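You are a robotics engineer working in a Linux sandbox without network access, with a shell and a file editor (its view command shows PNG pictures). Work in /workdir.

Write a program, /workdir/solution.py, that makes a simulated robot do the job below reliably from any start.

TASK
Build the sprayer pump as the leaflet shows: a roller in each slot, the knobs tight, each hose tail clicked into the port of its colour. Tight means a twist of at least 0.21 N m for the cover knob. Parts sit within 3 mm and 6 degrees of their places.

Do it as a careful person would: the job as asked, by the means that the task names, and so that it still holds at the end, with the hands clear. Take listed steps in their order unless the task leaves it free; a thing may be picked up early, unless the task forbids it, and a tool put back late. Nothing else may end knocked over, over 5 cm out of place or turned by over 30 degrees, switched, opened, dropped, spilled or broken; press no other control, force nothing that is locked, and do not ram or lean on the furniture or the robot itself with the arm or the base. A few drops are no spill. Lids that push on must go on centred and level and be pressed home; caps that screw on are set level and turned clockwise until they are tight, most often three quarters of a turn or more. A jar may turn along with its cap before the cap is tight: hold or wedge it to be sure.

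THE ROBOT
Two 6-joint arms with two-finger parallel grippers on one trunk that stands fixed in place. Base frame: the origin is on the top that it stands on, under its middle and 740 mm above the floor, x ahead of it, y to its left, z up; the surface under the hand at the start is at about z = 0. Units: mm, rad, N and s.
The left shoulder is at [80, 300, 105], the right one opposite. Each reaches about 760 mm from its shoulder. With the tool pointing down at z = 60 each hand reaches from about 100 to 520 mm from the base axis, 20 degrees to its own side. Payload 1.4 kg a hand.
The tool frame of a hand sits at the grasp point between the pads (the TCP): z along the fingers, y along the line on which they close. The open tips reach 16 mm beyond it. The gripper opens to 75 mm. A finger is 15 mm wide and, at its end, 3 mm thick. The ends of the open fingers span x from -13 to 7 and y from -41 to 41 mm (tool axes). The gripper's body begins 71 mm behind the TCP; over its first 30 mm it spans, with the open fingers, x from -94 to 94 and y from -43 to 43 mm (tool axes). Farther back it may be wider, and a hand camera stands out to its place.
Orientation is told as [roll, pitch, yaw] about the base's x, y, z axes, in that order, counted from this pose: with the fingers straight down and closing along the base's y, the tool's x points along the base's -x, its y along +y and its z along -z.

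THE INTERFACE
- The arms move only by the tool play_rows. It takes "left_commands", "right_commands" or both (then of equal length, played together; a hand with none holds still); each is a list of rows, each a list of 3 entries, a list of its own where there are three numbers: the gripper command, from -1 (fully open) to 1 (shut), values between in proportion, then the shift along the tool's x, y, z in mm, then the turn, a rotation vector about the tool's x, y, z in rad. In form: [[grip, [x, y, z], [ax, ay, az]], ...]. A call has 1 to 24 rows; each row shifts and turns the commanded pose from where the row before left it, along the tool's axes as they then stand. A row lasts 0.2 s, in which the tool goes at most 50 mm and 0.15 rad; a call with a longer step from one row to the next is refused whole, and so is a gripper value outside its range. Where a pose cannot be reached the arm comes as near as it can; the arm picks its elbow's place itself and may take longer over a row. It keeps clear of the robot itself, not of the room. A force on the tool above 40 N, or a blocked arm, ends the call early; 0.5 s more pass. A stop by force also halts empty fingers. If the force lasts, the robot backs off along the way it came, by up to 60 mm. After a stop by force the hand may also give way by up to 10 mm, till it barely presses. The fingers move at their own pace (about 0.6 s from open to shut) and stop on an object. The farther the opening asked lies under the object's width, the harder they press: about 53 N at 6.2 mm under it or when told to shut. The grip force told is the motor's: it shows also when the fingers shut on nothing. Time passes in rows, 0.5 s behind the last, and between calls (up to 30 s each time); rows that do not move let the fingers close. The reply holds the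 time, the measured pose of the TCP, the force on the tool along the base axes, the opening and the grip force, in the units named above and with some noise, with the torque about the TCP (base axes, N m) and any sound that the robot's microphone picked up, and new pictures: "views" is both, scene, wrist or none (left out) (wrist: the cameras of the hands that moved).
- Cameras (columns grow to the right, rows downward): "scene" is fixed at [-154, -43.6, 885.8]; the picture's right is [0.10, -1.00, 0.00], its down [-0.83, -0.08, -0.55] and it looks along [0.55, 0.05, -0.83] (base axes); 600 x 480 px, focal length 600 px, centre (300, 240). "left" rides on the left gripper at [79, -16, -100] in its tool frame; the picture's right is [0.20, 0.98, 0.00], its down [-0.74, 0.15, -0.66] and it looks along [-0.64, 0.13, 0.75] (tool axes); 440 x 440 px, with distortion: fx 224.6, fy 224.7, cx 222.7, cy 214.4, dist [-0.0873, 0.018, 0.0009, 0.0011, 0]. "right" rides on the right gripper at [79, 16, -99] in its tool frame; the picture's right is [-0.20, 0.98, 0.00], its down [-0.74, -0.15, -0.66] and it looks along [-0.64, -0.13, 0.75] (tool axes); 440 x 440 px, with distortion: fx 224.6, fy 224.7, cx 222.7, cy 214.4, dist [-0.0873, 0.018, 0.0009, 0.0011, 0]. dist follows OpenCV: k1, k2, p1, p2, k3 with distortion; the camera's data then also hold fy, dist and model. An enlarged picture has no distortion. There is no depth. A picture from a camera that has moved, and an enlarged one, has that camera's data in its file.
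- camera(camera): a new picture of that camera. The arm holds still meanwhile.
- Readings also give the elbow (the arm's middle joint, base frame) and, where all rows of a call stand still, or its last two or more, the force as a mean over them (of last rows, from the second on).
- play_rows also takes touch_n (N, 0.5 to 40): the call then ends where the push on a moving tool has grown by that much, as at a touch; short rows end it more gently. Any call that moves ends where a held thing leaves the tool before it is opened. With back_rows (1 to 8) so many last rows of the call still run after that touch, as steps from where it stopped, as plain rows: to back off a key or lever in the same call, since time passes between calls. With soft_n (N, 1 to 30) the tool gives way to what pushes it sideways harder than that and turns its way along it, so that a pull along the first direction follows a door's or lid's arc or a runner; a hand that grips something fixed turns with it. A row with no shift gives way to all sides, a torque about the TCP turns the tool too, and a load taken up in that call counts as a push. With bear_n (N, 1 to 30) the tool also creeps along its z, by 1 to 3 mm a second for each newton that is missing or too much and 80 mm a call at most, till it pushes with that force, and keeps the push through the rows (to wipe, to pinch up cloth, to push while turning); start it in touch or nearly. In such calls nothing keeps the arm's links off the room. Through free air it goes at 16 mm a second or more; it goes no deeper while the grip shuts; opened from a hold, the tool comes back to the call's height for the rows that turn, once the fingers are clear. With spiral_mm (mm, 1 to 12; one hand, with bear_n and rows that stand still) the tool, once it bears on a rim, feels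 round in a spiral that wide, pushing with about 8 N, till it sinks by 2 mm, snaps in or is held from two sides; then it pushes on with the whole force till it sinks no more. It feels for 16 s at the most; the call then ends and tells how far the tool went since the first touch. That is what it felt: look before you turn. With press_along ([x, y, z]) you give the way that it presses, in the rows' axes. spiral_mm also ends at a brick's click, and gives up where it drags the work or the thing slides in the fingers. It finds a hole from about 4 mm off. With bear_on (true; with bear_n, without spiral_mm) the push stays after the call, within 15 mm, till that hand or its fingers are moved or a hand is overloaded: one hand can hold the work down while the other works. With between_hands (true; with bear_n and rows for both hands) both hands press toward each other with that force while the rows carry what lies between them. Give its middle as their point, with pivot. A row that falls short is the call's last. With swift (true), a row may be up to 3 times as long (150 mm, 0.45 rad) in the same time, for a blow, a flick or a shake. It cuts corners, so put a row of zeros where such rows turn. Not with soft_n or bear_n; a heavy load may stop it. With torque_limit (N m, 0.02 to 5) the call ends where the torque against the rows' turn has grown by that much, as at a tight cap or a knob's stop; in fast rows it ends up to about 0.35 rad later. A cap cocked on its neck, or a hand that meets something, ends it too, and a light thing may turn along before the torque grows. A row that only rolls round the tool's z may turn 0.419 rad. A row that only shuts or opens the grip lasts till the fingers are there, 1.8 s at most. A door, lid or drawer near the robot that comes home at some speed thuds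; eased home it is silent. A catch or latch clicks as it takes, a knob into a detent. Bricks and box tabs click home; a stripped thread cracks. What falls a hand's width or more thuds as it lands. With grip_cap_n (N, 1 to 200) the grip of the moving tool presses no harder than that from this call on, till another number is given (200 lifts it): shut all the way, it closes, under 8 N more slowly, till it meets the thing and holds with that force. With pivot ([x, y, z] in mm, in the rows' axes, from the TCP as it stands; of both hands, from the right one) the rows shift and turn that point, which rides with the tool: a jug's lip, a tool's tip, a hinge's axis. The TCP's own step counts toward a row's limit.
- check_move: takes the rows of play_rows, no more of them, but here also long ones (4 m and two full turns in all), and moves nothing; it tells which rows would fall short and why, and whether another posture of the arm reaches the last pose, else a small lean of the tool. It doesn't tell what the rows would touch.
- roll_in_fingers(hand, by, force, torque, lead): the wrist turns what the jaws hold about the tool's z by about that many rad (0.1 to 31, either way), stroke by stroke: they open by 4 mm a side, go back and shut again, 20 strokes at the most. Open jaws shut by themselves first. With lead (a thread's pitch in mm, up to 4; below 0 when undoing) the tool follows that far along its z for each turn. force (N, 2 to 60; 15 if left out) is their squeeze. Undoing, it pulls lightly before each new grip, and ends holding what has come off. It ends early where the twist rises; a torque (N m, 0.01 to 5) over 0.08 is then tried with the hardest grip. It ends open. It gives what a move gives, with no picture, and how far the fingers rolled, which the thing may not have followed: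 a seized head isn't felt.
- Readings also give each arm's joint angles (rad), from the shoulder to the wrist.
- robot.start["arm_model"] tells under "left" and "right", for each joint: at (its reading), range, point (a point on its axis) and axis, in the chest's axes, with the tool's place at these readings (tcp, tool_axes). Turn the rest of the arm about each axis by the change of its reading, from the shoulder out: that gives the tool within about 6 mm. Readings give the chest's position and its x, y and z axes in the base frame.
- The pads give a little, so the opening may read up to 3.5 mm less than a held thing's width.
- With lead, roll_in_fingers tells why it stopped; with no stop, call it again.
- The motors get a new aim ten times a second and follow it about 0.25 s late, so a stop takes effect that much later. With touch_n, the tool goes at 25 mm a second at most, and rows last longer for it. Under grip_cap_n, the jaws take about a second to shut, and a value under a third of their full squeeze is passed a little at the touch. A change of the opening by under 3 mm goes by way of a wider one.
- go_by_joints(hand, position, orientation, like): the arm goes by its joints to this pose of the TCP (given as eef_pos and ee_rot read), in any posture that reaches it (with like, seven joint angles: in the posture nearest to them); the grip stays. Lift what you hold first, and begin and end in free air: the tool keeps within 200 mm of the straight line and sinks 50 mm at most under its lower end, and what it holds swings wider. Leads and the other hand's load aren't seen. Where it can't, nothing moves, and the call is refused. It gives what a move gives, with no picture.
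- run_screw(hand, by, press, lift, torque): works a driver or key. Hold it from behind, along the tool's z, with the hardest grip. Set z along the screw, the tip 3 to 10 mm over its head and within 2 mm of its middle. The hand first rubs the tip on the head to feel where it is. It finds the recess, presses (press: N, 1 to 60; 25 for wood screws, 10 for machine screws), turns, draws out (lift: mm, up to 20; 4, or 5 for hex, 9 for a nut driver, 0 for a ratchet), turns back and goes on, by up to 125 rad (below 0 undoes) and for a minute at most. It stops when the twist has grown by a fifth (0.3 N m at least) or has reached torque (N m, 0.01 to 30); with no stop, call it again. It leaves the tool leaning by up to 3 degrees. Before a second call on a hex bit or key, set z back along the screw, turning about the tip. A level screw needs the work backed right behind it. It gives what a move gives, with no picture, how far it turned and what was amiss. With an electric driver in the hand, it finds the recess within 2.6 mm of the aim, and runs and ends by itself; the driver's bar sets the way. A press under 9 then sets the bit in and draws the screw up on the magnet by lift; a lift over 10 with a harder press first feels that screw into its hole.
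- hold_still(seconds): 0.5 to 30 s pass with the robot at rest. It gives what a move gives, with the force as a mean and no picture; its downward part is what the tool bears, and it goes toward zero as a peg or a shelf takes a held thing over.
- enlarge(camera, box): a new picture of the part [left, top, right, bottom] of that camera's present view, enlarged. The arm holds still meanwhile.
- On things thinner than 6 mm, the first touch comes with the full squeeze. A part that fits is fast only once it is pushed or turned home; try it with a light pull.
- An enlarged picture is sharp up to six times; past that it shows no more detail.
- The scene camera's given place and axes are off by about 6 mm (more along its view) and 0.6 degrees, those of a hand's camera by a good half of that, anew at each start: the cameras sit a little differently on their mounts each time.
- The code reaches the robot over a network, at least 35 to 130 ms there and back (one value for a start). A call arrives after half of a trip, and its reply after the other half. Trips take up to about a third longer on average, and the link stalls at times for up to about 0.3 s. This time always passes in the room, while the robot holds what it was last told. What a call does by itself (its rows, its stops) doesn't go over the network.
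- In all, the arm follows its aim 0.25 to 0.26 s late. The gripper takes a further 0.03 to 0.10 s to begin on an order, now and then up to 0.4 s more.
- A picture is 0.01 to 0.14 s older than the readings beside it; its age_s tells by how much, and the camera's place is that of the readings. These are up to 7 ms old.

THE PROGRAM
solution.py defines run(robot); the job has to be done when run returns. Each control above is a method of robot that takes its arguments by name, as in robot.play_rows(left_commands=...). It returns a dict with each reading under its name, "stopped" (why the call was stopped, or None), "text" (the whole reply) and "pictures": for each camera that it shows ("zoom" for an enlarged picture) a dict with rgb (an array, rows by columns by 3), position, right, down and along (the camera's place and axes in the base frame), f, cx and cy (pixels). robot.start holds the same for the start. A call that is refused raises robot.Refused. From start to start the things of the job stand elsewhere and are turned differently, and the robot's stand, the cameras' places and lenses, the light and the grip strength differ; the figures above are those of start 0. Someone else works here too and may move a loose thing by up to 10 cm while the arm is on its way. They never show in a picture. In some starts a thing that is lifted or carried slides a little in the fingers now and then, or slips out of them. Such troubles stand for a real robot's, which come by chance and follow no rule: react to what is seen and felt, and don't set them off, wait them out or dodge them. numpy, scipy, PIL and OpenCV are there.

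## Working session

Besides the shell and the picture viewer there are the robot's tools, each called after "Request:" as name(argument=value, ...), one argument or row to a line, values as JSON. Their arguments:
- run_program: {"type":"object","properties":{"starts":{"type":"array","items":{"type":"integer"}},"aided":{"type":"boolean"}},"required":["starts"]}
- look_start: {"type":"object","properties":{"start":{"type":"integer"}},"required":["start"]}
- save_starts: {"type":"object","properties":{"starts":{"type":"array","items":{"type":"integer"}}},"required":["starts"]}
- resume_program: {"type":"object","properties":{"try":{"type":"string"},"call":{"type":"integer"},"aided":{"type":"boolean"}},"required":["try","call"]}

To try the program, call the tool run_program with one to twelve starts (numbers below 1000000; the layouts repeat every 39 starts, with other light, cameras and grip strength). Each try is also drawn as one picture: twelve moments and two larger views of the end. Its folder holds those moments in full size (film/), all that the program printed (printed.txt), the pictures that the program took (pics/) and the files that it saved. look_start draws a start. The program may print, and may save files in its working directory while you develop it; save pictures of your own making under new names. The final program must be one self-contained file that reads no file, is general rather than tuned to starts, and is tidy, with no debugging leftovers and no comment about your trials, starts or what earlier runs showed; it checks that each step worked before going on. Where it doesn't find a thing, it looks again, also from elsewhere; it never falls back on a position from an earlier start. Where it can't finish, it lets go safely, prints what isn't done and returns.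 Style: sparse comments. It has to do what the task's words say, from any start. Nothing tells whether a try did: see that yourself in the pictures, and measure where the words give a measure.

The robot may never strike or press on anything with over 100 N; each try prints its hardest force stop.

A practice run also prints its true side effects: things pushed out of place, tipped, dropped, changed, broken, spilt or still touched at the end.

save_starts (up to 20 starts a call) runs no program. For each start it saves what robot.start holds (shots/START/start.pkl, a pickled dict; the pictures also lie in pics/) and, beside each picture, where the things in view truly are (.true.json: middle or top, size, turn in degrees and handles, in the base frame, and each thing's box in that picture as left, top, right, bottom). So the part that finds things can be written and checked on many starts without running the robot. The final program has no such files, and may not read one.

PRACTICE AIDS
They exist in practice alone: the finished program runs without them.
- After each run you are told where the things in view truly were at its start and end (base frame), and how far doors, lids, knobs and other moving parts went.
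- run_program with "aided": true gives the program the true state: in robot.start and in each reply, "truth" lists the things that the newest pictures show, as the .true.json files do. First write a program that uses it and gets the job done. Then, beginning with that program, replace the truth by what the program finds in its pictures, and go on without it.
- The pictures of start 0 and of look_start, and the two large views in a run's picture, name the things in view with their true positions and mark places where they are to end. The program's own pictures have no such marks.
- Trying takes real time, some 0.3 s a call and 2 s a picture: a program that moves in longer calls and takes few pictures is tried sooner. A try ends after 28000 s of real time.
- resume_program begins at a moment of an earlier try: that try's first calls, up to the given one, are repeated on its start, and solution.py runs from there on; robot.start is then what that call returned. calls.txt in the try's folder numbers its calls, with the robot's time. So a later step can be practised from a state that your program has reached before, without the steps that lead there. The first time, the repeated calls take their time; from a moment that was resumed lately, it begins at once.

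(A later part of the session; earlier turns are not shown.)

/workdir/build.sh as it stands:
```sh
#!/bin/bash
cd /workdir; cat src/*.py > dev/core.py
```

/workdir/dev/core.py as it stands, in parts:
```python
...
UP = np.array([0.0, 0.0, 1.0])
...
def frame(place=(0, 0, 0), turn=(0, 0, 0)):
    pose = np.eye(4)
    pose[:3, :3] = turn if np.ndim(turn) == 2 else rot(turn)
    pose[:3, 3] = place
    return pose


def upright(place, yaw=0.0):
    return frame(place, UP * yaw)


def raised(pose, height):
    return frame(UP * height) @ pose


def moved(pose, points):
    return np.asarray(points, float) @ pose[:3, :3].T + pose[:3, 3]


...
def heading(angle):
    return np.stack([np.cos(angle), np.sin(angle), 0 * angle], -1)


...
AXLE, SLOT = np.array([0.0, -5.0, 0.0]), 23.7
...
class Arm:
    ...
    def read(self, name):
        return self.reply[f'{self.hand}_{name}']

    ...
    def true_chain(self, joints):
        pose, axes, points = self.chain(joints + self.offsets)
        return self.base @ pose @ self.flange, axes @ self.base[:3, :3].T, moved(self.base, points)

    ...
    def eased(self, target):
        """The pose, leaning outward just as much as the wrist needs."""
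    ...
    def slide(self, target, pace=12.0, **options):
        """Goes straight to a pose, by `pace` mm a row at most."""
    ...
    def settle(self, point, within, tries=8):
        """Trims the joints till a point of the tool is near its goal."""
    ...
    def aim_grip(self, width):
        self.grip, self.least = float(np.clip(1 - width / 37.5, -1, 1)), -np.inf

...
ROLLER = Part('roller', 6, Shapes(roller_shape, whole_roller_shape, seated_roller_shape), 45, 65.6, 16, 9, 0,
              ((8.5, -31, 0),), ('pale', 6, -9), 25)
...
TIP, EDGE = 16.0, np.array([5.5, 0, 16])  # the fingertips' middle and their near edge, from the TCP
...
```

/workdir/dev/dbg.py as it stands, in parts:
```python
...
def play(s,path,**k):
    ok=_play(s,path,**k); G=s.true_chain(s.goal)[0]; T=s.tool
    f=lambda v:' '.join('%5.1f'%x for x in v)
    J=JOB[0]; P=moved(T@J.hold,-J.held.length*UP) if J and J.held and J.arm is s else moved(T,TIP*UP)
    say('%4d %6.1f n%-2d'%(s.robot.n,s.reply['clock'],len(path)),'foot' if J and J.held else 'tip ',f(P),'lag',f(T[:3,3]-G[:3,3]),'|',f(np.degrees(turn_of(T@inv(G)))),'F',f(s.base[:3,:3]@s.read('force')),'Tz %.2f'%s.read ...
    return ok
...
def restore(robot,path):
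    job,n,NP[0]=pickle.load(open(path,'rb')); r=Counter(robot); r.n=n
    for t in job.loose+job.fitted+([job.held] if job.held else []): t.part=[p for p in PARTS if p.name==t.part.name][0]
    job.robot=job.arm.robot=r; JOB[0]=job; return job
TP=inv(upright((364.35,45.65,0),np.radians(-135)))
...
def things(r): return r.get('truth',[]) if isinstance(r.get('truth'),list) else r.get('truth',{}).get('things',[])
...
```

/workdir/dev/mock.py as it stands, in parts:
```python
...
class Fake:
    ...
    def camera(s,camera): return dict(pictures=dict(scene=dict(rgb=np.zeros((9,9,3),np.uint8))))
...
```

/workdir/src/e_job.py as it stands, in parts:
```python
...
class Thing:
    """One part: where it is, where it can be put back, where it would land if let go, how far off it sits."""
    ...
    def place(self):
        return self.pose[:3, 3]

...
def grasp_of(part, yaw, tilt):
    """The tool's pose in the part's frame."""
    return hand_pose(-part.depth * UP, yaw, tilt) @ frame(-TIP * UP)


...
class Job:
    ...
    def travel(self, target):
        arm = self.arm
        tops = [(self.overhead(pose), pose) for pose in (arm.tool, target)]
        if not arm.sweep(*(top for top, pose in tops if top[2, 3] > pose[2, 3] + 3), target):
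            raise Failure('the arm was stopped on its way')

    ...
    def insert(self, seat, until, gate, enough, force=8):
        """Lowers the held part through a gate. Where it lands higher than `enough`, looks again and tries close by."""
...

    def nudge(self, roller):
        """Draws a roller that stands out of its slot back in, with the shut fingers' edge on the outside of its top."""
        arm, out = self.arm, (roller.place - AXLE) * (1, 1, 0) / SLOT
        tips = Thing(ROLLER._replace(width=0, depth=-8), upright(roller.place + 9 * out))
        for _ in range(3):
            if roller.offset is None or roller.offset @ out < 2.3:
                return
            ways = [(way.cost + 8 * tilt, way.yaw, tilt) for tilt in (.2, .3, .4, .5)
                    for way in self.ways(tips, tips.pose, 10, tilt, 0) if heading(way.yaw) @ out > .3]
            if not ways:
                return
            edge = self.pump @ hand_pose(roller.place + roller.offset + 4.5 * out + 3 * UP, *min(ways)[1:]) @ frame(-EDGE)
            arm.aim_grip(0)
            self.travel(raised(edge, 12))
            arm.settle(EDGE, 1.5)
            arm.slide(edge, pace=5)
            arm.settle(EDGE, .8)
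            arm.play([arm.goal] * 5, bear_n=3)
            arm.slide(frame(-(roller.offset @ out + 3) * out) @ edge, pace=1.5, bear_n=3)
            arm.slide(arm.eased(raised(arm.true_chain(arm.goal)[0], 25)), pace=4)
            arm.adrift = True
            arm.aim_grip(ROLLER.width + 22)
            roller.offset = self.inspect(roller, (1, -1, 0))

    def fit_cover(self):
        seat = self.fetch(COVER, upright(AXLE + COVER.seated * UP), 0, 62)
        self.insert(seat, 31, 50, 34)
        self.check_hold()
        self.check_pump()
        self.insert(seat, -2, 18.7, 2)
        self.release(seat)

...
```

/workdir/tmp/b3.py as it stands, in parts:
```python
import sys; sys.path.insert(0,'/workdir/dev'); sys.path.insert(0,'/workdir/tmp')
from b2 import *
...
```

```bash
cd /workdir && sed -n 278,315p src/e_job.py && cat src/a_geom.py && cat src/c_vision.py
```

```text
        arm.clasp(part.width)
        self.held, self.hold, self.grasp = thing, inv(arm.tool) @ thing.pose, grasp
        arm.slide(raised(arm.tool, 22), pace=8)
        self.check_hold(strictly=True)

    def straddle(self, pose, part):
        """Brings the open fingers down round a part on the pump."""
        arm = self.arm
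        arm.aim_grip(part.width + 16)
        self.travel(arm.eased(raised(pose, part.depth + 15)))
        arm.settle(TIP * UP, 2)
        arm.slide(pose)

    def find_hold(self):
        """Looks how the part lies in the fingers, searching wider if it has slid. True if it is seen."""
        thing, tool = self.held, self.arm.tool
        thing.pose, shape = tool @ self.hold, thing.part.shapes.held
        view, pinch = self.gaze(thing, 12), tool @ frame((TIP - 4) * UP)
        found = fit([(view, shape)], thing.pose, (1.5, 1.5, .02, .05))
        if found.share < .55:
            leaning = [pinch @ frame(MID, (0, lean, 0)) @ inv(pinch) @ thing.pose for lean in (0, -.15, .15, -.3, .3)]
            finds = [find for pose in leaning for drop in range(0, thing.part.depth + 4, 6)
                     for find in view.search(shape, raised(pose, -drop), 7)]
            fits = [fit([(view, shape)], pose, (4, 4, .08, .1)) for _, pose in sorted(finds, key=lambda find: -find[0])[:4]]
            found = max([found] + [other for other in fits if other.share > max(.65, found.share + .2)],
                        key=lambda other: other.count)
        if found.share > .5:
            thing.pose, self.hold = found.pose, inv(self.arm.tool) @ found.pose
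        return found.share > .5

    def check_hold(self, strictly=False):
        if not self.find_hold() and strictly:
            raise Failure('it is not seen in the fingers')
        if self.depth < max(4.5, self.held.part.depth - 10) or lean_of(self.grasp @ self.hold) > .1:
            raise Failure('it has slid in the fingers')

    def check_pump(self):
        if self.held:
"""Builds the sprayer pump with the left arm, guided by its hand camera.

All poses are 4x4 matrices in the pump's frame: z up, x from the green port to
the red one, y from the bore towards the yellow post. Lengths are in mm.
"""
from collections import namedtuple
from contextlib import suppress
from functools import partial

import cv2
import numpy as np
from numpy.linalg import inv, norm
from scipy.optimize import least_squares
from scipy.spatial.transform import Rotation

PI = np.pi
UP = np.array([0.0, 0.0, 1.0])
DOWNWARD = np.diag([-1.0, 1.0, -1.0])


class Failure(Exception):
    pass


# ---------------------------------------------------------------- geometry

def rot(vector):
    return cv2.Rodrigues(np.array(vector, float))[0]


def frame(place=(0, 0, 0), turn=(0, 0, 0)):
    pose = np.eye(4)
    pose[:3, :3] = turn if np.ndim(turn) == 2 else rot(turn)
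    pose[:3, 3] = place
    return pose


def upright(place, yaw=0.0):
    return frame(place, UP * yaw)


def raised(pose, height):
    return frame(UP * height) @ pose


def moved(pose, points):
    return np.asarray(points, float) @ pose[:3, :3].T + pose[:3, 3]


def turn_of(pose):
    return Rotation.from_matrix(pose[:3, :3]).as_rotvec()


def twist_of(pose):
    return np.r_[pose[:3, 3], turn_of(pose)]


def yaw_of(pose):
    return np.arctan2(pose[1, 0], pose[0, 0])


def lean_of(pose):
    return np.arccos(np.clip(pose[2, 2], -1, 1))


def wrap(angle, period=2 * PI):
    return (angle + period / 2) % period - period / 2


def heading(angle):
    return np.stack([np.cos(angle), np.sin(angle), 0 * angle], -1)


def hand_pose(place, yaw, tilt):
    """Fingers down, leaning forward by `tilt`, with the camera trailing."""
    return frame(place, rot(UP * yaw) @ rot([0, -tilt, 0]) @ DOWNWARD)


def distance_to_post(points, eye, post):
    """How near the sight lines from `points` pass an upright cylinder's axis."""
    x, y, _, low, high = post
    rays, start = eye - points, points[:, :2] - (x, y)
    rise = np.maximum(rays[:, 2], 1e-6)
    first, last = np.maximum((low - points[:, 2]) / rise, 0), (high - points[:, 2]) / rise
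    nearest = -(start * rays[:, :2]).sum(1) / ((rays[:, :2] ** 2).sum(1) + 1e-9)
    gap = norm(start + rays[:, :2] * np.clip(nearest, first, last)[:, None], axis=1)
    return np.where(last > first, gap, np.inf)


# ---------------------------------------------------------------- vision

def sample(image, pixels):
    pixels = (pixels - .5).astype(np.float32)
    return cv2.remap(image, pixels[..., 0], pixels[..., 1], cv2.INTER_LINEAR, borderMode=cv2.BORDER_REPLICATE)


class View:
    """An undistorted picture, its camera's pose, and what blocks the sight."""

    def __init__(self, picture, camera, hulls=(), posts=()):
        self.camera, self.posts = camera, list(posts)
        self.focal, self.centre = picture['f'], np.array([picture['cx'], picture['cy']])
        self.rgb = cv2.GaussianBlur(picture['rgb'].astype(np.float32), (0, 0), .8)
        blocked = np.ones(self.rgb.shape[:2], np.uint8)
        blocked[1:-1, 1:-1] = 0
        for hull in hulls:
            cv2.fillConvexPoly(blocked, cv2.convexHull(self.project(hull).astype(np.int32)), 1)
        self.free = 1 - cv2.dilate(blocked, np.ones((7, 7), np.uint8)).astype(np.float32)

    def project(self, points):
        local = moved(inv(self.camera), points)
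        return local[..., :2] / np.maximum(local[..., 2:], 1) * self.focal + self.centre

    def scale(self, pose):
        return self.focal / max(moved(inv(self.camera), pose[:3, 3])[2], 1)

    def outline(self, shape, pose):
        outline = Outline(moved(inv(pose), self.camera[:3, 3]))
        shape(outline)
        rows = outline.rows
        for post in self.posts:
            rows = rows[distance_to_post(moved(pose, rows[:, :3]), self.camera[:3, 3], post) > post[2]]
        return rows

    def match(self, shape, pose, reach):
        """Seeks each visible outline point's edge within `reach` pixels across it."""
        rows = self.outline(shape, pose)
        if len(rows):
            rows = rows[sample(self.free, self.project(moved(pose, rows[:, :3]))[None])[0] > .5]
        if not len(rows):
            return np.zeros((0, 3)), np.zeros((0, 2)), np.zeros((0, 2)), 0
        points = rows[:, :3]
        pixels, ahead, outside = (self.project(moved(pose, points + .1 * step))
                                  for step in (0, rows[:, 3:6], rows[:, 6:9]))
        normals = (ahead - pixels)[:, ::-1] * (1, -1)
        normals *= (np.sign((normals * (outside - pixels)).sum(1)) / (norm(normals, axis=1) + 1e-12))[:, None]
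        offsets = np.arange(-reach - 3, reach + 3.01, .5)
        profile = sample(self.rgb, pixels[:, None] + normals[:, None] * offsets[:, None])
        slope = norm(profile[:, 6:-4] - profile[:, 4:-6], axis=2)
        tint = (np.log(profile + 8) * rows[:, None, 9:12]).sum(2)
        contrast = np.where(rows[:, 9:12].any(1)[:, None], tint[:, :-10] - tint[:, 10:], slope / 10) / rows[:, 12:]
        offsets, mid = offsets[6:-6], slope[:, 1:-1]
        peak = (mid >= slope[:, :-2]) & (mid > slope[:, 2:]) & (contrast[:, 1:-1] > 1)
        merit = peak * np.minimum(contrast[:, 1:-1], 3) * np.sqrt(mid) * np.exp(-(offsets / reach) ** 2)
        best, found = merit.argmax(1), merit.max(1) > 0
        a, b, c = (slope[np.arange(len(best)), best + k] for k in range(3))
        shift = offsets[best] + .25 * np.clip((a - c) / np.minimum(a - 2 * b + c, -1e-6), -1, 1)
        return points[found], (pixels + normals * shift[:, None])[found], normals[found], len(points)

    def search(self, shape, pose, radius, yaws=(0,)):
        """Slides and turns the shape in its own plane; gives (merit, pose), best first."""
        step = max(2.5 / self.scale(pose), radius / 16)
        steps = np.arange(-(radius // step), radius // step + 1) * step
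        grid = np.stack(np.meshgrid(steps, steps, [0.0]), -1).reshape(-1, 3)
        tints = np.log(cv2.GaussianBlur(self.rgb, (0, 0), .4 * step * self.scale(pose)) + 8)
        results = []
        for yaw in yaws:
            turned = pose @ upright(MID, yaw)
            rows = self.outline(shape, turned)
            rows = rows[::1 + len(rows) // 120]
            if len(rows) < 8:
                continue
            shifts = (grid @ pose[:3, :3].T)[:, None]
            inner, outer = (self.project(moved(turned, rows[:, :3] + s * step * rows[:, 6:9]) + shifts) for s in (-1, 1))
            change = sample(tints, inner) - sample(tints, outer)
            contrast = np.where(rows[:, 9:12].any(1), (change * rows[:, 9:12]).sum(2), norm(change, axis=2) / 2)
            free = sample(self.free, (inner + outer) / 2)
            merit = (np.clip(contrast / (2 * rows[:, 12]), -.3, 1) * free).sum(1) / np.maximum(free.sum(1), .6 * len(rows))
            results.append((merit.max(), frame(shifts[merit.argmax(), 0]) @ turned))
        return sorted(results, key=lambda result: -result[0])

    def on_level(self, pixel, height):
        ray = self.camera[:3, :3] @ np.r_[(pixel - self.centre) / self.focal, 1]
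        return self.camera[:3, 3] + ray * (height - self.camera[2, 3]) / min(ray[2], -.05)

    def blobs(self, hue, size, height):
        """Places at a height where a patch of that hue and size stands out, clearest first."""
        small, free = (cv2.resize(image, None, fx=.25, fy=.25, interpolation=cv2.INTER_AREA) for image in (self.rgb, self.free))
        tint = np.log(small + 8) @ np.float32(HUES[hue])
        sigma = size * self.scale(frame(self.on_level(np.array(self.free.shape) / 2, height))) / 4
        inner, outer = (cv2.GaussianBlur(tint * free, (0, 0), s) / (cv2.GaussianBlur(free, (0, 0), s) + 1e-3)
                        for s in (sigma, 2 * sigma))
        strength = (inner - outer) * free
        peaks = np.argwhere((strength == cv2.dilate(strength, np.ones((5, 5)))) & (strength > .02))
        return [self.on_level(4 * peak[::-1] + 2, height) for peak in sorted(peaks, key=lambda p: -strength[tuple(p)])]


Fit = namedtuple('Fit', 'pose share count')


def fit(sights, prior, spread, start=None, reach=2.5):
    """Refines a pose on (view, shape) pairs. `spread` is the prior's (xy, z, lean, yaw)."""
    pose = prior if start is None else start
    stiffness = np.array(spread, float)[[0, 0, 1, 2, 2, 3]] ** -2.0
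    for fraction in (1, .7, .45, .25, 0, 0):
        spans = [max(3, round(fraction * reach * view.scale(pose))) for view, _ in sights]
        matches = [view.match(shape, pose, span) for (view, shape), span in zip(sights, spans)]
        for _ in range(3):
            normal, pull, count = np.diag(stiffness), stiffness * twist_of(inv(prior) @ pose), 0
            for (view, _), (points, pixels, normals, _), span in zip(sights, matches, spans):
                seen = inv(view.camera) @ pose
                local, now = moved(seen, points), view.project(moved(pose, points))
                miss = ((now - pixels) * normals).sum(1)
                push = np.c_[view.focal * normals, -((now - view.centre) * normals).sum(1)] / local[:, 2:] @ seen[:3, :3]
                slopes = np.c_[push, np.cross(points, push)]
                weights = 1 / (1 + (miss / (.3 * span)) ** 2) ** 2 * min(1, (3 / span) ** 2)
                normal += slopes.T @ (slopes * weights[:, None])
                pull += slopes.T @ (weights * miss)
                count += (np.abs(miss) < 1).sum()
            step = -np.linalg.solve(normal, pull)
            pose = pose @ frame(step[:3], step[3:])
    return Fit(pose, count / max(1, sum(match[3] for match in matches)), count)
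```

```bash
cd /workdir && cat src/b_shapes.py && cat dev/dbg.py
```

```text
# ---------------------------------------------------------------- shapes

# Weights on log(r, g, b) that are higher inside an edge than outside it.
HUES = dict(any=(0, 0, 0), blue=(-1, 0, 1), warm=(1, 0, -1), red=(1, -1, 0), unred=(-1, 1, 0),
            green=(-.5, 1, -.5), ungreen=(.5, -1, .5), yellow=(.5, .5, -1),
            pale=(0, 0, 1), light=(.33, .34, .33), dark=(-.33, -.34, -.33))
NEAR, FAR = 1, -1

FLOOR, PORT, RIM, EAR, STUD, BOSS = 34.6, 56.6, 66.2, 76.3, 85.0, 91.2
AXLE, SLOT = np.array([0.0, -5.0, 0.0]), 23.7
STUDS = 55 * heading(np.radians([90, 210, 330]))
PORTS = dict(green=np.array([-86.0, 0, 0]), red=np.array([86.0, 0, 0]))


class Outline:
    """The edges of a thing that show from `eye`, in the thing's own frame."""

    def __init__(self, eye):
        self.eye = eye
        self.rows = np.zeros((0, 13))

    def facing(self, points, out):
        sight = (self.eye - points)[..., :2]
        return (sight * out[..., :2]).sum(-1) / (norm(sight, axis=-1) + 1e-9)

    def add(self, points, along, out, hue, contrast, side=0, beyond=0.0):
        rows = np.zeros((len(points), 13))
        rows[:, :3], rows[:, 3:6], rows[:, 6:9], rows[:, 9:] = points, along, out, (*HUES[hue], contrast)
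        if side:
            rows = rows[self.facing(points, rows[:, 6:9]) * side > beyond]
        self.rows = np.vstack([self.rows, rows])

    def ring(self, centre, z, radius, count, *look, span=(0, 2 * PI)):
        angles = span[0] + (np.arange(count) + .5) / count * (span[1] - span[0])
        out = heading(angles)
        self.add(np.r_[centre[:2], z] + radius * out, np.cross(UP, out), out, *look)

    def line(self, start, end, out, count, *look):
        start, step = np.array(start, float), np.subtract(end, start)
        self.add(start + np.outer((np.arange(count) + .5) / count, step), step / norm(step), out, *look)

    def flanks(self, centre, low, high, radius, count, *look):
        sight = self.eye[:2] - centre[:2]
        spread = np.arccos(min(1, radius / norm(sight)))
        for out in heading(np.arctan2(sight[1], sight[0]) + np.array([-spread, spread])):
            foot = np.r_[centre[:2], 0] + radius * out
            self.line(foot + low * UP, foot + high * UP, out, count, *look)

    def include(self, shape, place):
        part = Outline(self.eye - place)
        shape(part)
        part.rows[:, :3] += place
        self.rows = np.vstack([self.rows, part.rows])

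    def hide(self, post):
        self.rows = self.rows[distance_to_post(self.rows[:, :3], self.eye, post) > post[2]]


MID = np.zeros(3)


def base_shape(o):
    for hue, port in PORTS.items():
        o.ring(port, 56.44, 14.88, 40, hue, .25, FAR)
        o.ring(port, 56.76, 8.44, 30, 'un' + hue, .25, NEAR)
    for x in (-1, 1):
        o.line((109.1 * x, -30, 22), (109.1 * x, 30, 22), (x, 0, 0), 10, 'blue', .3)
        for y in (-1, 1):
            o.line((55 * x, 49.1 * y, 22), (92 * x, 49.1 * y, 22), (0, y, 0), 6, 'blue', .3)
    o.flanks(STUDS[0], 35, 60, 9.5, 8, 'yellow', .2)


def stud_shape(o):
    o.flanks(MID, -8, -2.5, 4, 5, 'any', .5)
    o.ring(MID, -.14, 3.18, 14, 'any', .5, FAR, .2)


def pump_shape(o):
    base_shape(o)
    o.hide((0, 0, 49, 22, RIM))
    o.ring(MID, 66.0, 37.86, 90, 'warm', .2)
    o.ring(MID, 66.4, 47.7, 60, 'blue', .3, FAR, .1)
    for stud in STUDS:
        o.include(stud_shape, stud + STUD * UP)


def closed_pump_shape(o):
    base_shape(o)
    o.hide((0, 0, 49, 22, EAR))
    for stud in STUDS:
        o.hide((*stud[:2], 11, 62, EAR))
    o.include(seated_cover_shape, AXLE + BOSS * UP)
    for stud in STUDS:
        o.include(stud_shape, stud + STUD * UP)


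def empty_pump_shape(o):
    pump_shape(o)
    o.ring(AXLE, FLOOR, 8.56, 30, 'dark', .15)


def rotor_shape(o):
    top, foot, radius, slot = -51.6, -81.9, 32.5, 8.5
    reach, gap = np.sqrt(radius ** 2 - slot ** 2), np.arcsin(slot / radius) + .04
    for angle in np.arange(6) * PI / 3:
        out, across = heading(angle), heading(angle + PI / 2)
        vane = (angle + gap, angle + PI / 3 - gap)
        o.ring(MID, top, radius, 8, 'any', .3, FAR, span=vane)
        o.ring(MID, foot, radius, 8, 'any', .3, NEAR, .1, span=vane)
        o.ring(24 * out, top, slot, 12, 'any', .3, NEAR, span=(angle + PI / 2, angle + 1.5 * PI))
        for side in (-across, across):
            corner = reach * out + slot * side
            o.line(24 * out + slot * side + top * UP, corner - out + top * UP, -side, 4, 'any', .3, FAR)
            o.line(corner + (foot + 2) * UP, corner + (top - 2) * UP, corner / radius, 6, 'any', .3, NEAR)
    o.hide((0, 0, 9.5, top, 2))
    o.flanks(MID, -48, -3, 8, 14, 'any', .3)
    o.ring(MID, -1, 7.7, 24, 'any', .3, FAR, .1)


def seated_rotor_shape(o):
    top, radius, slot = -51.6, 32.5, 8.5
    reach, gap = np.sqrt(radius ** 2 - slot ** 2), np.arcsin(slot / radius) + .04
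    for angle in np.arange(6) * PI / 3:
        out, across = heading(angle), heading(angle + PI / 2)
        o.ring(MID, top, radius, 8, 'light', .1, FAR, span=(angle + gap, angle + PI / 3 - gap))
        o.ring(24 * out, top, slot, 12, 'dark', .1, NEAR, span=(angle + PI / 2, angle + 1.5 * PI))
        for side in (-across, across):
            start = 24 * out + slot * side + top * UP
            o.line(start, start + (reach - 25) * out, -side, 6, 'light', .1, FAR, -.3)
    o.hide((0, 0, 9.5, top, 2))
    o.flanks(MID, -46, -3, 8, 10, 'any', .3)


def cover_shape(o):
    top, foot = -14.9, -22.95
    for stud, angle in zip(STUDS - AXLE, np.radians([90, 210, 330])):
        edge, ear = (angle + .27, angle + 2 * PI / 3 - .27), (angle - PI / 2, angle + PI / 2)
        o.ring(-AXLE, top, 47.9, 22, 'any', .3, FAR, span=edge)
        o.ring(-AXLE, foot, 47.9, 22, 'any', .3, NEAR, .1, span=edge)
        o.ring(stud, top, 9.9, 14, 'any', .3, FAR, span=ear)
        o.ring(stud, foot, 9.9, 14, 'any', .3, NEAR, .1, span=ear)
        o.ring(stud, top, 4.72, 16, 'any', .3, NEAR)
    for x in (-1, 1):
        o.line((0, 49.85, top), (10 * x, 31.7, top), (.88 * x, .48, 0), 14, 'yellow', .3)
    o.hide((0, 0, 24.5, top, 0))
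    o.ring(MID, 0, 22.9, 44, 'any', .2, FAR)
    o.ring(MID, -.1, 16.3, 60, 'dark', .15)


def seated_cover_shape(o):
    cover_shape(o)
    for x, y, _ in STUDS - AXLE:
        o.hide((x, y, 5.5, -16, -5))
    o.hide((0, 0, 9, -1, 26))


def seated_bearing_shape(o):
    o.ring(MID, 0, 13.6, 50, 'red', .25)
    o.ring(MID, 0, 10.85, 40, 'unred', .25)


def bearing_shape(o):
    seated_bearing_shape(o)
    o.ring(MID, -1.1, 16.2, 30, 'any', .2, FAR, .1)
    o.ring(MID, -19, 16.2, 30, 'any', .2, NEAR, .2)


def knob_shape(o):
    angles = (np.arange(72) + .5) * PI / 36
    radial, radius = heading(angles), (14.45 + 1.53 * np.cos(6 * angles))[:, None]
    along = np.cross(UP, radial) * radius - 9.2 * np.sin(6 * angles)[:, None] * radial
    along /= norm(along, axis=1)[:, None]
    out, facing = np.cross(along, UP), o.facing(radial, radial)
    top = radius * radial - 1.27 * np.where(((out + UP) @ o.eye < 0)[:, None], out, UP)
    low = radius * radial - 13.1 * UP
    behind = low + (low - o.eye) * 11 / (o.eye[2] + 13)
    off_stem = distance_to_post(behind, o.eye, (0, 0, 9, -24, -13)) > 9.7
    for points, shown, side in ((top, facing < 0, FAR), (low, (facing > .4) & off_stem, NEAR)):
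        o.add(points[shown], along[shown], out[shown], 'dark', .2, side, .15)
    o.ring(MID, .15, 5.59, 30, 'warm', .3)
    o.ring(MID, .18, 4.36, 30, 'dark', .3, NEAR, -.3)


def hexagon(o, hue, z, side):
    for out in heading(np.arange(6) * PI / 3):
        middle, half = 12.2 * out + z * UP, 5.8 * np.cross(UP, out)
        o.line(middle - half, middle + half, out, 10, hue, .25, side)


def seated_tail_shape(o, hue):
    hexagon(o, hue, -32.6, FAR)
    o.hide((0, 0, 9.5, -32, 0))
    o.ring(MID, 0, 7.03, 40, hue, .25, FAR, .2)
    o.ring(MID, 0, 5.34, 30, 'dark', .15, NEAR)


def tail_shape(o, hue):
    hexagon(o, hue, -41.6, NEAR)
    seated_tail_shape(o, hue)


def whole_tail_shape(o, hue):
    hexagon(o, hue, -41.6, NEAR)
    o.rows = o.rows[np.abs(o.rows[:, :3] @ np.cross(UP, o.eye)) > 8 * norm(o.eye[:2])]
    o.ring(MID, -56.9, 8.1, 50, hue, .25, NEAR, .15)
    seated_tail_shape(o, hue)


def roller_shape(o):
    o.ring(MID, -.8, 7.9, 36, 'light', .1, FAR, .1)
    o.flanks(MID, -18, -3, 8.1, 10, 'light', .1)


def whole_roller_shape(o):
    o.ring(MID, -.9, 7.75, 36, 'any', .3, FAR, .1)
    o.flanks(MID, -29, -3, 8.05, 18, 'any', .3)
    o.ring(MID, -30.1, 7.75, 36, 'any', .3, NEAR, .1)


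def seated_roller_shape(o):
    o.ring(MID, -.8, 7.9, 44, 'light', .15)


def finger_shape(o, width):
    for s in (-1, 1):
        def at(x, thickness, z):
            return x, s * (width / 2 + thickness), z
        o.line(at(6, .5, 16), at(6, 1.5, 16), (.8, 0, .6), 4, 'any', .3)
        o.line(at(4.87, 2.79, 13), at(4.86, 5.85, -4), (0, s, 0), 14, 'any', .3)
        o.line(at(5.15, 9.07, -18), at(5.18, 16.22, -35), (0, s, 0), 10, 'any', .3)
        if s * o.eye[1] < width / 2 - 8:
            o.line(at(4, .08, 13.5), at(-2, .08, 13.5), (0, -s, 0), 6, 'any', .3)
            o.line(at(-7.69, -.18, 12), at(-32.8, .98, -15), (0, -s, 0), 14, 'any', .3)


def hand_hulls(width):
    """Convex pieces of the fingers and the gripper's body, in the tool frame."""
    cuts = ((15, -4, 3), (-12, -28, 7.5), (-55, -62, 25))
    hulls = [[(x, s * (width / 2 + t), z) for z, back, thick in cuts[i:i + 2] for x in (5.5, back) for t in (0, thick)]
             for s in (-1, 1) for i in (0, 1)]
    hulls.append([(x, y, z) for x in (-90, 12) for y in (-60, 60) for z in (-52, -100)])
    return [np.array(hull, float) for hull in hulls]


"""dev hooks: logging, overlays, checkpoints"""
import sys, os, pickle, time, copy, numpy as np, cv2
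sys.path.insert(0,'/workdir/dev')
import core; from core import *
np.set_printoptions(suppress=True,precision=2,linewidth=200)
LOG=None; NP=[0]; SAVE=True; QUIET=[False]; JOB=[None]; LAST=[{}]
def say(*a):
    global LOG
    if LOG is None: LOG=open('dbg.txt','a')
    print(*a,file=LOG,flush=True)
class Counter:
    def __init__(s,r): s.r=r; s.n=0; s.start=r.start; s.Refused=r.Refused
    def __getattr__(s,k):
        f=getattr(s.r,k)
        def g(**kw):
            s.n+=1; r=f(**kw)
            if r.get('truth'): LAST[0]=r
            return r
        return g
def tw(T):
    t=twist_of(T); return '[%.2f %.2f %.2f | %.2f %.2f %.2f]'%(*t[:3],*np.degrees(t[3:]))
def pl(T):
    return '(%.2f %.2f %.2f yaw %.1f lean %.2f %.2f)'%(*T[:3,3],np.degrees(yaw_of(T)),*np.degrees(T[:2,2]))
def overlay(view,items,s=1):
    im=getattr(view,'raw',view.rgb); im=cv2.resize(np.clip(im[...,::-1],0,255).astype(np.uint8),None,fx=s,fy=s,interpolation=cv2.INTER_CUBIC)
    for shape,pose in items:
        rows=view.outline(shape,pose)
        if not len(rows): continue
        u=view.project(moved(pose,rows[:,:3])); u=u[sample(view.free,u[None])[0]>.5] 
        pts,pix,n,_=view.match(shape,pose,3); g=view.project(moved(pose,pts)); g=g[np.abs(((g-pix)*n).sum(1))<1]
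        for U,c in((u,(255,0,255)),(g,(0,255,255))):
            for p in U*s-.5: cv2.circle(im,(int(p[0]*8),int(p[1]*8)),6,c,-1,cv2.LINE_AA,3)
    return im
_vi=core.View.__init__
def vi(s,picture,*a,**k):
    _vi(s,picture,*a,**k); s.raw=picture['rgb']; s.pic=picture; s.args=(a,k); NP[0]+=1; s.id=NP[0]; s.items={}
    if SAVE:
        os.makedirs('v',exist_ok=True); pickle.dump((picture,a,k),open('v/%03d.pkl'%s.id,'wb')); cv2.imwrite('v/%03d.jpg'%s.id,s.raw[...,::-1])
core.View.__init__=vi
_fit=core.fit
def nm(shape): return getattr(shape,'func',shape).__qualname__.split('_shape')[0]
def fit(sights,prior,spread,start=None,reach=2.5):
    f=_fit(sights,prior,spread,start,reach); v,shape=sights[0]
    if SAVE and (f.share>.5 or not QUIET[0]):
        say('  fit v%d'%v.id,nm(shape),pl(f.pose),'d',tw(inv(prior)@f.pose),'share %.2f n %d'%(f.share,f.count))
        for v,shape in sights:
            if not(nm(shape) in v.items and v.items[nm(shape)][2]>f.count*1.1):
                v.items[nm(shape)]=(shape,f.pose,f.count); cv2.imwrite('v/%03d.jpg'%v.id,overlay(v,[x[:2] for x in v.items.values()]),[1,92])
    return f
core.fit=fit
import re
def extra(r): return [l for l in r['text'].split('\n') if not re.match(r'(left|right)_(eef_pos|ee_rot|force|mean force|torque|grip_width|grip_force|joint angles|elbow):|chest|clock|(left|right) joints allow',l)]
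_play=core.Arm.play
def play(s,path,**k):
    ok=_play(s,path,**k); G=s.true_chain(s.goal)[0]; T=s.tool
    f=lambda v:' '.join('%5.1f'%x for x in v)
    J=JOB[0]; P=moved(T@J.hold,-J.held.length*UP) if J and J.held and J.arm is s else moved(T,TIP*UP)
    say('%4d %6.1f n%-2d'%(s.robot.n,s.reply['clock'],len(path)),'foot' if J and J.held else 'tip ',f(P),'lag',f(T[:3,3]-G[:3,3]),'|',f(np.degrees(turn_of(T@inv(G)))),'F',f(s.base[:3,:3]@s.read('force')),'Tz %.2f'%s.read('torque')[2],'s0 %.1f'%s.side[0],'w',s.width,s.read('grip_force'),'' if ok else 'STOP',*extra(s.reply),k or '')
    return ok
core.Arm.play=play
_cal=core.Arm.calibrate
def cal(s,S):
    r=_cal(s,S); say('  cal',len(S),'rms',r.std(0)*np.repeat([.4,.115],3),'off',np.degrees(s.offsets),'back',np.degrees(s.backlash),'flange',tw(s.flange),'pump in base',pl(inv(s.base))); s.S=S; return r
core.Arm.calibrate=cal
def checkpoint(job,name):
    r=job.robot; job.robot=job.arm.robot=None
    pickle.dump((job,r.n,NP[0]),open(f'ck_{name}.pkl','wb')); job.robot=job.arm.robot=r; say('CHECKPOINT',name,'call',r.n); print('ck',name,r.n)
def restore(robot,path):
    job,n,NP[0]=pickle.load(open(path,'rb')); r=Counter(robot); r.n=n
    for t in job.loose+job.fitted+([job.held] if job.held else []): t.part=[p for p in PARTS if p.name==t.part.name][0]
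    job.robot=job.arm.robot=r; JOB[0]=job; return job
TP=inv(upright((364.35,45.65,0),np.radians(-135)))
def truth(r,*names):
    for t in r.get('truth',[]) if isinstance(r.get('truth'),list) else r.get('truth',{}).get('things',[]):
        if any(n in t['name'] for n in names): say('   T',t['name'],moved(TP,t['centre']).round(1),'yaw',round(t['yaw']+135,1),'tilt',t['tilt'],t['foot_top_z'])

def quiet(name):
    f=getattr(core.Job,name)
    def g(*a,**k):
        QUIET[0]=True
        try: return f(*a,**k)
        finally: QUIET[0]=False
    setattr(core.Job,name,g)
quiet('spot')

_ji=core.Job.__init__
def ji(s,r): _ji(s,r); JOB[0]=s
core.Job.__init__=ji
_look=core.Arm.look
def look(s,*a,**k):
    m=s.motors; v=_look(s,*a,**k)
    if VERB[0]: say('     look dq told',1e3*(m-s.motors),'angles',1e3*(s.angles-s.motors))
    return v
core.Arm.look=look; VERB=[0]
def first(job,part): return [t for t in job.loose if t.part is part][0]

_plan=core.Job.plan
def plan(s,thing,seat,*a):
    t=time.process_time(); g,e=_plan(s,thing,seat,*a); T=e@g; b=s.arm.bearing
    say('PLAN',thing.part.name,pl(thing.pose),'->',pl(e),'tilt %.2f'%np.arccos(-g[2,2]),'swing %.2f %.2f'%tuple(wrap(yaw_of(P@g@frame(MID,DOWNWARD))-b(P[:3,3])) for P in(thing.pose,e)),'room %.1f'%clearance(T,thing.part.width+8,s.posts(thing)),'cpu %.1f'%(time.process_time()-t))
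    return g,e
core.Job.plan=plan
_ch=core.Job.find_hold
def ch(s):
    f=_ch(s); say('  hold (tool frame) top',s.hold[:3,3],'foot',s.foot,'vs plan',tw(s.grasp@s.hold),'depth %.1f'%-moved(inv(s.hold),TIP*UP)[2],f)
    T=[t for t in things(LAST[0]) if s.held.part.name in t['name'] and (s.held.part is not COVER or 'knob' not in t['name'])]
    if T:
        c=moved(s.held.pose,(0,13.5,-12.5) if s.held.part is COVER else -s.held.length/2*UP); t=min(T,key=lambda t:norm(moved(TP,t['centre'])-c)); say('  HOLDT est-true',c-moved(TP,t['centre']),'tilt est %.1f true'%np.degrees(lean_of(s.held.pose)),t['tilt'])
    return f
core.Job.find_hold=ch
_lo=core.Job.recognise
def lo(s,thing,*a):
    _sk=core.seek; R=[]
    def sk(*a): R.append(_sk(*a)); return R[-1]
    core.seek=sk
    try: return _lo(s,thing,*a)
    finally: core.seek=_sk; say('  LOC',thing.part.name.split()[-1],*('share %.2f n %d'%(r.share,r.count) for r in R))
core.Job.recognise=lo
def tr(job,*names): truth(job.robot.camera(camera='left'),*names)

def things(r): return r.get('truth',[]) if isinstance(r.get('truth'),list) else r.get('truth',{}).get('things',[])
_cp=core.Job.check_pump
def cp(s):
    f=_cp(s)
    if s.held and LAST[0]:
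        c=moved(inv(s.pump)@s.held.pose,-s.held.length/2*UP); T=[moved(TP,t['centre']) for t in things(LAST[0]) if s.held.part.name in t['name'] and (s.held.part is not COVER or 'knob' not in t['name'])]
        if s.held.part is COVER: c=moved(inv(s.pump)@s.held.pose,(0,13.5,-12.5))
        if T:
            t=min(T,key=lambda t:norm(t-c)); d=c-t; v=s.held.place-moved(s.arm.tool,s.arm.mount[:3,3]); b=np.arctan2(v[1],v[0])
            say('  ERR',s.held.part.name.split()[-1],'ahead %.2f aside %.2f z %.2f'%(d@heading(b),d@heading(b+PI/2),d[2]))
    return f
core.Job.check_pump=cp

_ps=core.Job.plan_strokes
def ps(s,knob,seat):
    t=time.process_time(); g,e,a=_ps(s,knob,seat)
    say('PLAN',knob.part.name,pl(knob.pose),'->',pl(e),'tilt %.2f angle %.2f cpu %.1f'%(np.arccos(-g[2,2]),a,time.process_time()-t)); return g,e,a
core.Job.plan_strokes=ps
_cs=core.Job.inspect
def cs(s,thing,*a):
    _se=core.View.search; R=[]
    def se(v,shape,pose,*a):
        f=_se(v,shape,pose,*a); say('  SEATV',thing.part.name.split()[-1],'v%d'%v.id,'merit %.2f off'%f[0][0],(f[0][1]-pose)[:3,3]); return f
    core.View.search=se
    try: r=_cs(s,thing,*a)
    finally: core.View.search=_se
    say('  SEAT',thing.part.name,r)
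    if LAST[0]:
        T=[t for t in things(LAST[0]) if thing.part.name in t['name'] and (thing.part is not COVER or 'knob' not in t['name'])]
        if T:
            t=min(T,key=lambda t:norm((moved(TP,t['centre'])-thing.place)[:2])); say('  SEATT',t['name'],'est seat',pl(s.pump@thing.pose),'true',moved(TP,t['centre']).round(1),round(t['yaw']+135,1),t['tilt'],t['foot_top_z'])
    return r
core.Job.inspect=cs
_an=core.Arm.anchor
def an(s): _an(s); say('  ANCHOR',s.hand,'refused' if s.adrift else 'ok',tw(inv(s.aim)@s.told()))
core.Arm.anchor=an
NONUDGE=[0]; _nu=core.Job.nudge
def nu(s,roller):
    out=(roller.place-AXLE)*(1,1,0)/SLOT
    if roller.offset@out<2.3 or NONUDGE[0]: return
    say('NUDGE %.1f'%(roller.offset@out)); truth(s.robot.camera(camera='left'),'roller','rotor'); _nu(s,roller); say('NUDGED',roller.offset is not None and '%.1f'%(roller.offset@out)); truth(s.robot.camera(camera='left'),'roller','rotor','body')
core.Job.nudge=nu
def traced(name):
    f=getattr(core.Job,name)
    def g(s,*a,**k):
        try: r=f(s,*a,**k)
        except Exception as e: say('FAIL',name,repr(e)); raise
        if name!='check_hold' : say('  RET',name,r if np.ndim(r)==0 else '')
        return r
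    setattr(core.Job,name,g)
for n in ('lower','regrip','tighten','pick','fetch','insert','fit_knob','fit_tail','check_hold','put_back'): traced(n)
_at=core.Job.attempt
def at(s,name,step):
    say('STEP',name,'call',s.robot.n,'t %.0f'%s.arm.reply['clock'],time.strftime('%H:%M:%S')); return _at(s,name,step)
core.Job.attempt=at
_rc=core.Job.free_hand
def rc(s):
    say('RECOVER'); r=s.robot.camera(camera='scene'); cv2.imwrite('rec_%d.jpg'%s.robot.n,r['pictures']['scene']['rgb'][...,::-1]); truth(r,''); return _rc(s)
core.Job.free_hand=rc
_sv=core.Job.survey
def sv(s):
    _sv(s); say('SURVEY',[(t.part.name,t.place[:2].round(0).tolist()) for t in s.loose],'missing',[p.name for p in PARTS if s.missing(p)])
core.Job.survey=sv
```

```bash
cd /workdir && cp -r src src_032 && python3 - <<'E'
import sys; sys.path.insert(0,'/workdir/tmp'); from ed import *
s=open(J).read()
a=s.index('    def nudge(self, roller):'); b=s.index('    def fit_cover(self):')
new='''    def nudge(self, roller):
        """Draws a roller that stands out of its slot back in, with the shut fingers set flat on its top."""
        arm, out = self.arm, (roller.place - AXLE) * (1, 1, 0) / SLOT
        tips = Thing(ROLLER._replace(width=0, depth=-4), upright(roller.place))
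        for _ in range(3):
            if roller.offset is None or roller.offset @ out < 2.3:
                return
            ways = self.ways(tips, tips.pose, 10, 0, 0)
            if not ways:
                return
            way = max(ways, key=lambda way: heading(way.yaw) @ out + 10 * min(way.leeway, .06))
            pose = self.pump @ frame(roller.offset + out) @ tips.pose @ grasp_of(tips.part, way.yaw, 0)
            arm.aim_grip(0)
            self.travel(arm.eased(raised(pose, 12)))
            arm.settle(TIP * UP, 1.5)
            arm.slide(pose, pace=5)
            arm.settle(TIP * UP, .8)
            arm.play([arm.goal] * 5, bear_n=3)
            arm.slide(frame(-(roller.offset @ out + 7) * out) @ pose, pace=1.5, bear_n=3)
            arm.slide(arm.eased(raised(arm.true_chain(arm.goal)[0], 25)), pace=4)
            arm.adrift = True
            arm.aim_grip(ROLLER.width + 22)
            roller.offset = self.inspect(roller, (1, -1, 0))

'''
open(J,'w').write(s[:a]+new+s[b:])
E
./build.sh; cat > solution.py <<'E'
import sys; sys.path.insert(0,'/workdir/dev')
from dbg import *
import dbg, os
def run(robot):
    st=os.getcwd().rstrip('/').split('_start')[-1]
    job=restore(robot,'/workdir/runs/030_start%s/ck_rollers.pkl'%st); arm=job.arm
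    def tr(roller):
        for cam in ('left','scene'):
            r=job.robot.camera(camera=cam); T=[t for t in things(r) if 'roller' in t['name'] and norm((moved(TP,t['centre'])-roller.place)[:2])<13]
            if T: return 'r %.1f t%s'%(norm((moved(TP,T[0]['centre'])-AXLE)[:2]),T[0]['tilt'])
        return 'hidden'
    ins=job.inspect
    def inspect(roller,*a):
        o=ins(roller,*a); out=(roller.place-AXLE)*(1,1,0)/SLOT
        print('   ',tr(roller),'est',None if o is None else round(o@out+SLOT,1)); return o
    job.inspect=inspect
    for i in (3,4,5,6):
        roller=job.fitted[i]; print('roller',i,roller.place.round(0))
        roller.offset=job.inspect(roller,(1,-1,0))
        if roller.offset is not None: job.nudge(roller)
E
ls runs | tail -20; cat runs/030_start4/printed.txt | tail -5
```

```text
029_start0
029_start10
029_start11
029_start12
029_start13
029_start2
029_start3
029_start4
029_start5
029_start6
029_start7
029_start8
030_start1
030_start10
030_start13
030_start4
030_start5
030_start7
031_start10
032_start10
ck rollers 350
```

Request:
resume_program(
  try="030_start10",
  call=393,
  aided=true,
)

```text
start 10: the program ran to its end; ended at 525 s after 56 calls; force stops 0; side effects: none; picture: runs/033_start10/film.png
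truly, at the start (base frame, mm): rotor middle [537.0, 134.0, 60.0], turned -135.0 degrees; roller middle [527.0, 258.0, 30.0], turned -135.0 degrees; roller middle [491.0, 223.0, 30.0], turned -135.0 degrees; roller middle [456.0, 187.0, 30.0], turned -135.0 degrees; roller middle [490.0, 295.0, 30.0], turned -135.0 degrees; roller middle [455.0, 260.0, 30.0], turned -135.0 degrees; roller middle [419.0, 224.0, 30.0], turned -135.0 degrees; pump cover middle [261.0, -140.0, 39.0], turned -135.0 degrees; bearing middle [329.0, 166.0, 24.0], turned -135.0 degrees; cover knob middle [202.0, -4.0, 26.0], turned -135.0 degrees; cover knob middle [158.0, -47.0, 26.0], turned -135.0 degrees; cover knob middle [114.0, -91.0, 26.0], turned -135.0 degrees; green hose tail middle [279.0, 117.0, 43.0], turned -135.0 degrees; red hose tail middle [237.0, 74.0, 43.0], turned -135.0 degrees; lid middle [315.0, -428.0, 173.0], turned -135.0 degrees; spray can middle [315.0, -428.0, 89.0], turned -135.0 degrees
truly, at the end (base frame, mm): rotor middle [361.0, 49.0, 70.0], turned -135.0 degrees; roller middle [386.0, 42.0, 50.0], turned -145.0 degrees; roller middle [367.0, 26.0, 50.0], turned -172.0 degrees; roller middle [344.0, 32.0, 50.0], turned 141.0 degrees; roller middle [378.0, 66.0, 50.0], turned -119.0 degrees; roller middle [355.0, 73.0, 50.0], turned -70.0 degrees; roller middle [337.0, 56.0, 50.0], turned 82.0 degrees; pump cover middle [261.0, -140.0, 39.0], turned -135.0 degrees; bearing middle [329.0, 166.0, 24.0], turned -135.0 degrees; cover knob middle [202.0, -4.0, 26.0], turned -135.0 degrees; cover knob middle [158.0, -47.0, 26.0], turned -135.0 degrees; cover knob middle [114.0, -91.0, 26.0], turned -135.0 degrees; green hose tail middle [279.0, 117.0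, 43.0], turned -135.0 degrees; red hose tail middle [237.0, 74.0, 43.0], turned -135.0 degrees; lid middle [315.0, -428.0, 173.0], turned -135.0 degrees; pump body middle [370.0, 40.0, 49.0], turned -135.0 degrees
roller 3 [24. -5. 66.]
    r 29.0 t0 est 26.3
    r 24.0 t0 est 23.7
roller 4 [-23.  -5.  66.]
    r 27.6 t0 est 26.0
    r 24.0 t0 est 25.3
roller 5 [12. 15. 66.]
    r 33.2 t0 est 32.1
    r 24.0 t0 est 23.7
roller 6 [-12.  16.  66.]
    r 26.2 t0 est 24.9
```

Request:
resume_program(
  try="030_start4",
  call=350,
  aided=true,
)

```text
start 4: the program ran to its end; ended at 501 s after 95 calls; force stops 0; side effects: none; picture: runs/034_start4/film.png
truly, at the start (base frame, mm): rotor middle [537.0, 134.0, 60.0], turned -135.0 degrees; roller middle [527.0, 258.0, 30.0], turned -135.0 degrees; roller middle [491.0, 223.0, 30.0], turned -135.0 degrees; roller middle [456.0, 187.0, 30.0], turned -135.0 degrees; roller middle [490.0, 295.0, 30.0], turned -135.0 degrees; roller middle [455.0, 260.0, 30.0], turned -135.0 degrees; roller middle [419.0, 224.0, 30.0], turned -135.0 degrees; pump cover middle [261.0, -140.0, 39.0], turned -135.0 degrees; bearing middle [329.0, 166.0, 24.0], turned -135.0 degrees; cover knob middle [202.0, -4.0, 26.0], turned -135.0 degrees; cover knob middle [158.0, -47.0, 26.0], turned -135.0 degrees; cover knob middle [114.0, -91.0, 26.0], turned -135.0 degrees; green hose tail middle [279.0, 117.0, 43.0], turned -135.0 degrees; red hose tail middle [237.0, 74.0, 43.0], turned -135.0 degrees; lid middle [315.0, -428.0, 173.0], turned -135.0 degrees; spray can middle [315.0, -428.0, 89.0], turned -135.0 degrees
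truly, at the end (base frame, mm): rotor middle [361.0, 49.0, 70.0], turned -134.0 degrees; roller middle [386.0, 43.0, 50.0], turned -146.0 degrees; roller middle [368.0, 25.0, 50.0], turned -174.0 degrees; roller middle [345.0, 32.0, 50.0], turned 148.0 degrees; roller middle [378.0, 66.0, 50.0], turned -122.0 degrees; roller middle [355.0, 74.0, 50.0], turned -57.0 degrees; roller middle [336.0, 55.0, 50.0], turned 86.0 degrees; pump cover middle [261.0, -140.0, 39.0], turned -135.0 degrees; bearing middle [329.0, 166.0, 24.0], turned -135.0 degrees; cover knob middle [202.0, -4.0, 26.0], turned -135.0 degrees; cover knob middle [158.0, -47.0, 26.0], turned -135.0 degrees; cover knob middle [114.0, -91.0, 26.0], turned -135.0 degrees; green hose tail middle [279.0, 117.0, 43.0], turned -135.0 degrees; red hose tail middle [237.0, 74.0, 43.0], turned -135.0 degrees; lid middle [315.0, -428.0, 173.0], turned -135.0 degrees; pump body middle [370.0, 40.0, 49.0], turned -135.0 degrees
roller 3 [24. -5. 66.]
    r 27.6 t0 est 26.5
    r 23.4 t0 est 22.9
roller 4 [-24.  -5.  66.]
    r 29.0 t0 est 27.8
    r 24.0 t0 est 25.2
roller 5 [12. 16. 66.]
    r 30.6 t0 est 28.8
    r 25.2 t0 est 25.5
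roller 6 [-12.  16.  66.]
    r 31.0 t0 est 28.9
    r 27.9 t0 est 26.0
    r 25.9 t0 est 25.5
```

Request:
resume_program(
  try="030_start13",
  call=460,
  aided=true,
)

```text
start 13: the program ran to its end; ended at 602 s after 78 calls; force stops 0; side effects: none; picture: runs/035_start13/film.png
truly, at the start (base frame, mm): rotor middle [537.0, 134.0, 60.0], turned -135.0 degrees; roller middle [527.0, 258.0, 30.0], turned -135.0 degrees; roller middle [491.0, 223.0, 30.0], turned -135.0 degrees; roller middle [456.0, 187.0, 30.0], turned -135.0 degrees; roller middle [490.0, 295.0, 30.0], turned -135.0 degrees; roller middle [455.0, 260.0, 30.0], turned -135.0 degrees; roller middle [419.0, 224.0, 30.0], turned -135.0 degrees; pump cover middle [261.0, -140.0, 39.0], turned -135.0 degrees; bearing middle [329.0, 166.0, 24.0], turned -135.0 degrees; cover knob middle [202.0, -4.0, 26.0], turned -135.0 degrees; cover knob middle [158.0, -47.0, 26.0], turned -135.0 degrees; cover knob middle [114.0, -91.0, 26.0], turned -135.0 degrees; green hose tail middle [279.0, 117.0, 43.0], turned -135.0 degrees; red hose tail middle [237.0, 74.0, 43.0], turned -135.0 degrees; lid middle [315.0, -428.0, 173.0], turned -135.0 degrees; spray can middle [315.0, -428.0, 89.0], turned -135.0 degrees
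truly, at the end (base frame, mm): rotor middle [360.0, 49.0, 70.0], turned -135.0 degrees; roller middle [391.0, 41.0, 50.0], turned -143.0 degrees; roller middle [369.0, 19.0, 50.0], turned 156.0 degrees; roller middle [340.0, 29.0, 50.0], turned -13.0 degrees; roller middle [378.0, 66.0, 50.0], turned 53.0 degrees; roller middle [353.0, 86.0, 74.0], turned -165.0 degrees; roller middle [338.0, 55.0, 50.0], turned -145.0 degrees; pump cover middle [261.0, -140.0, 39.0], turned -135.0 degrees; bearing middle [329.0, 166.0, 24.0], turned -135.0 degrees; cover knob middle [202.0, -4.0, 26.0], turned -135.0 degrees; cover knob middle [158.0, -47.0, 26.0], turned -135.0 degrees; cover knob middle [114.0, -91.0, 26.0], turned -135.0 degrees; green hose tail middle [279.0, 117.0, 43.0], turned -135.0 degrees; red hose tail middle [237.0, 74.0, 43.0], turned -135.0 degrees; lid middle [315.0, -428.0, 173.0], turned -135.0 degrees; pump body middle [370.0, 40.0, 49.0], turned -135.0 degrees
roller 3 [23. -4. 66.]
    r 31.9 t60 est None
roller 4 [-24.  -5.  66.]
    r 29.7 t0 est 28.7
    r 24.0 t0 est 23.8
roller 5 [12. 16. 66.]
    r 31.3 t0 est 30.1
roller 6 [-12.  16.  66.]
    r 31.3 t0 est 30.2
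    r 31.3 t0 est 30.2
    r 31.3 t0 est 30.7
    r 31.3 t0 est 30.2
```

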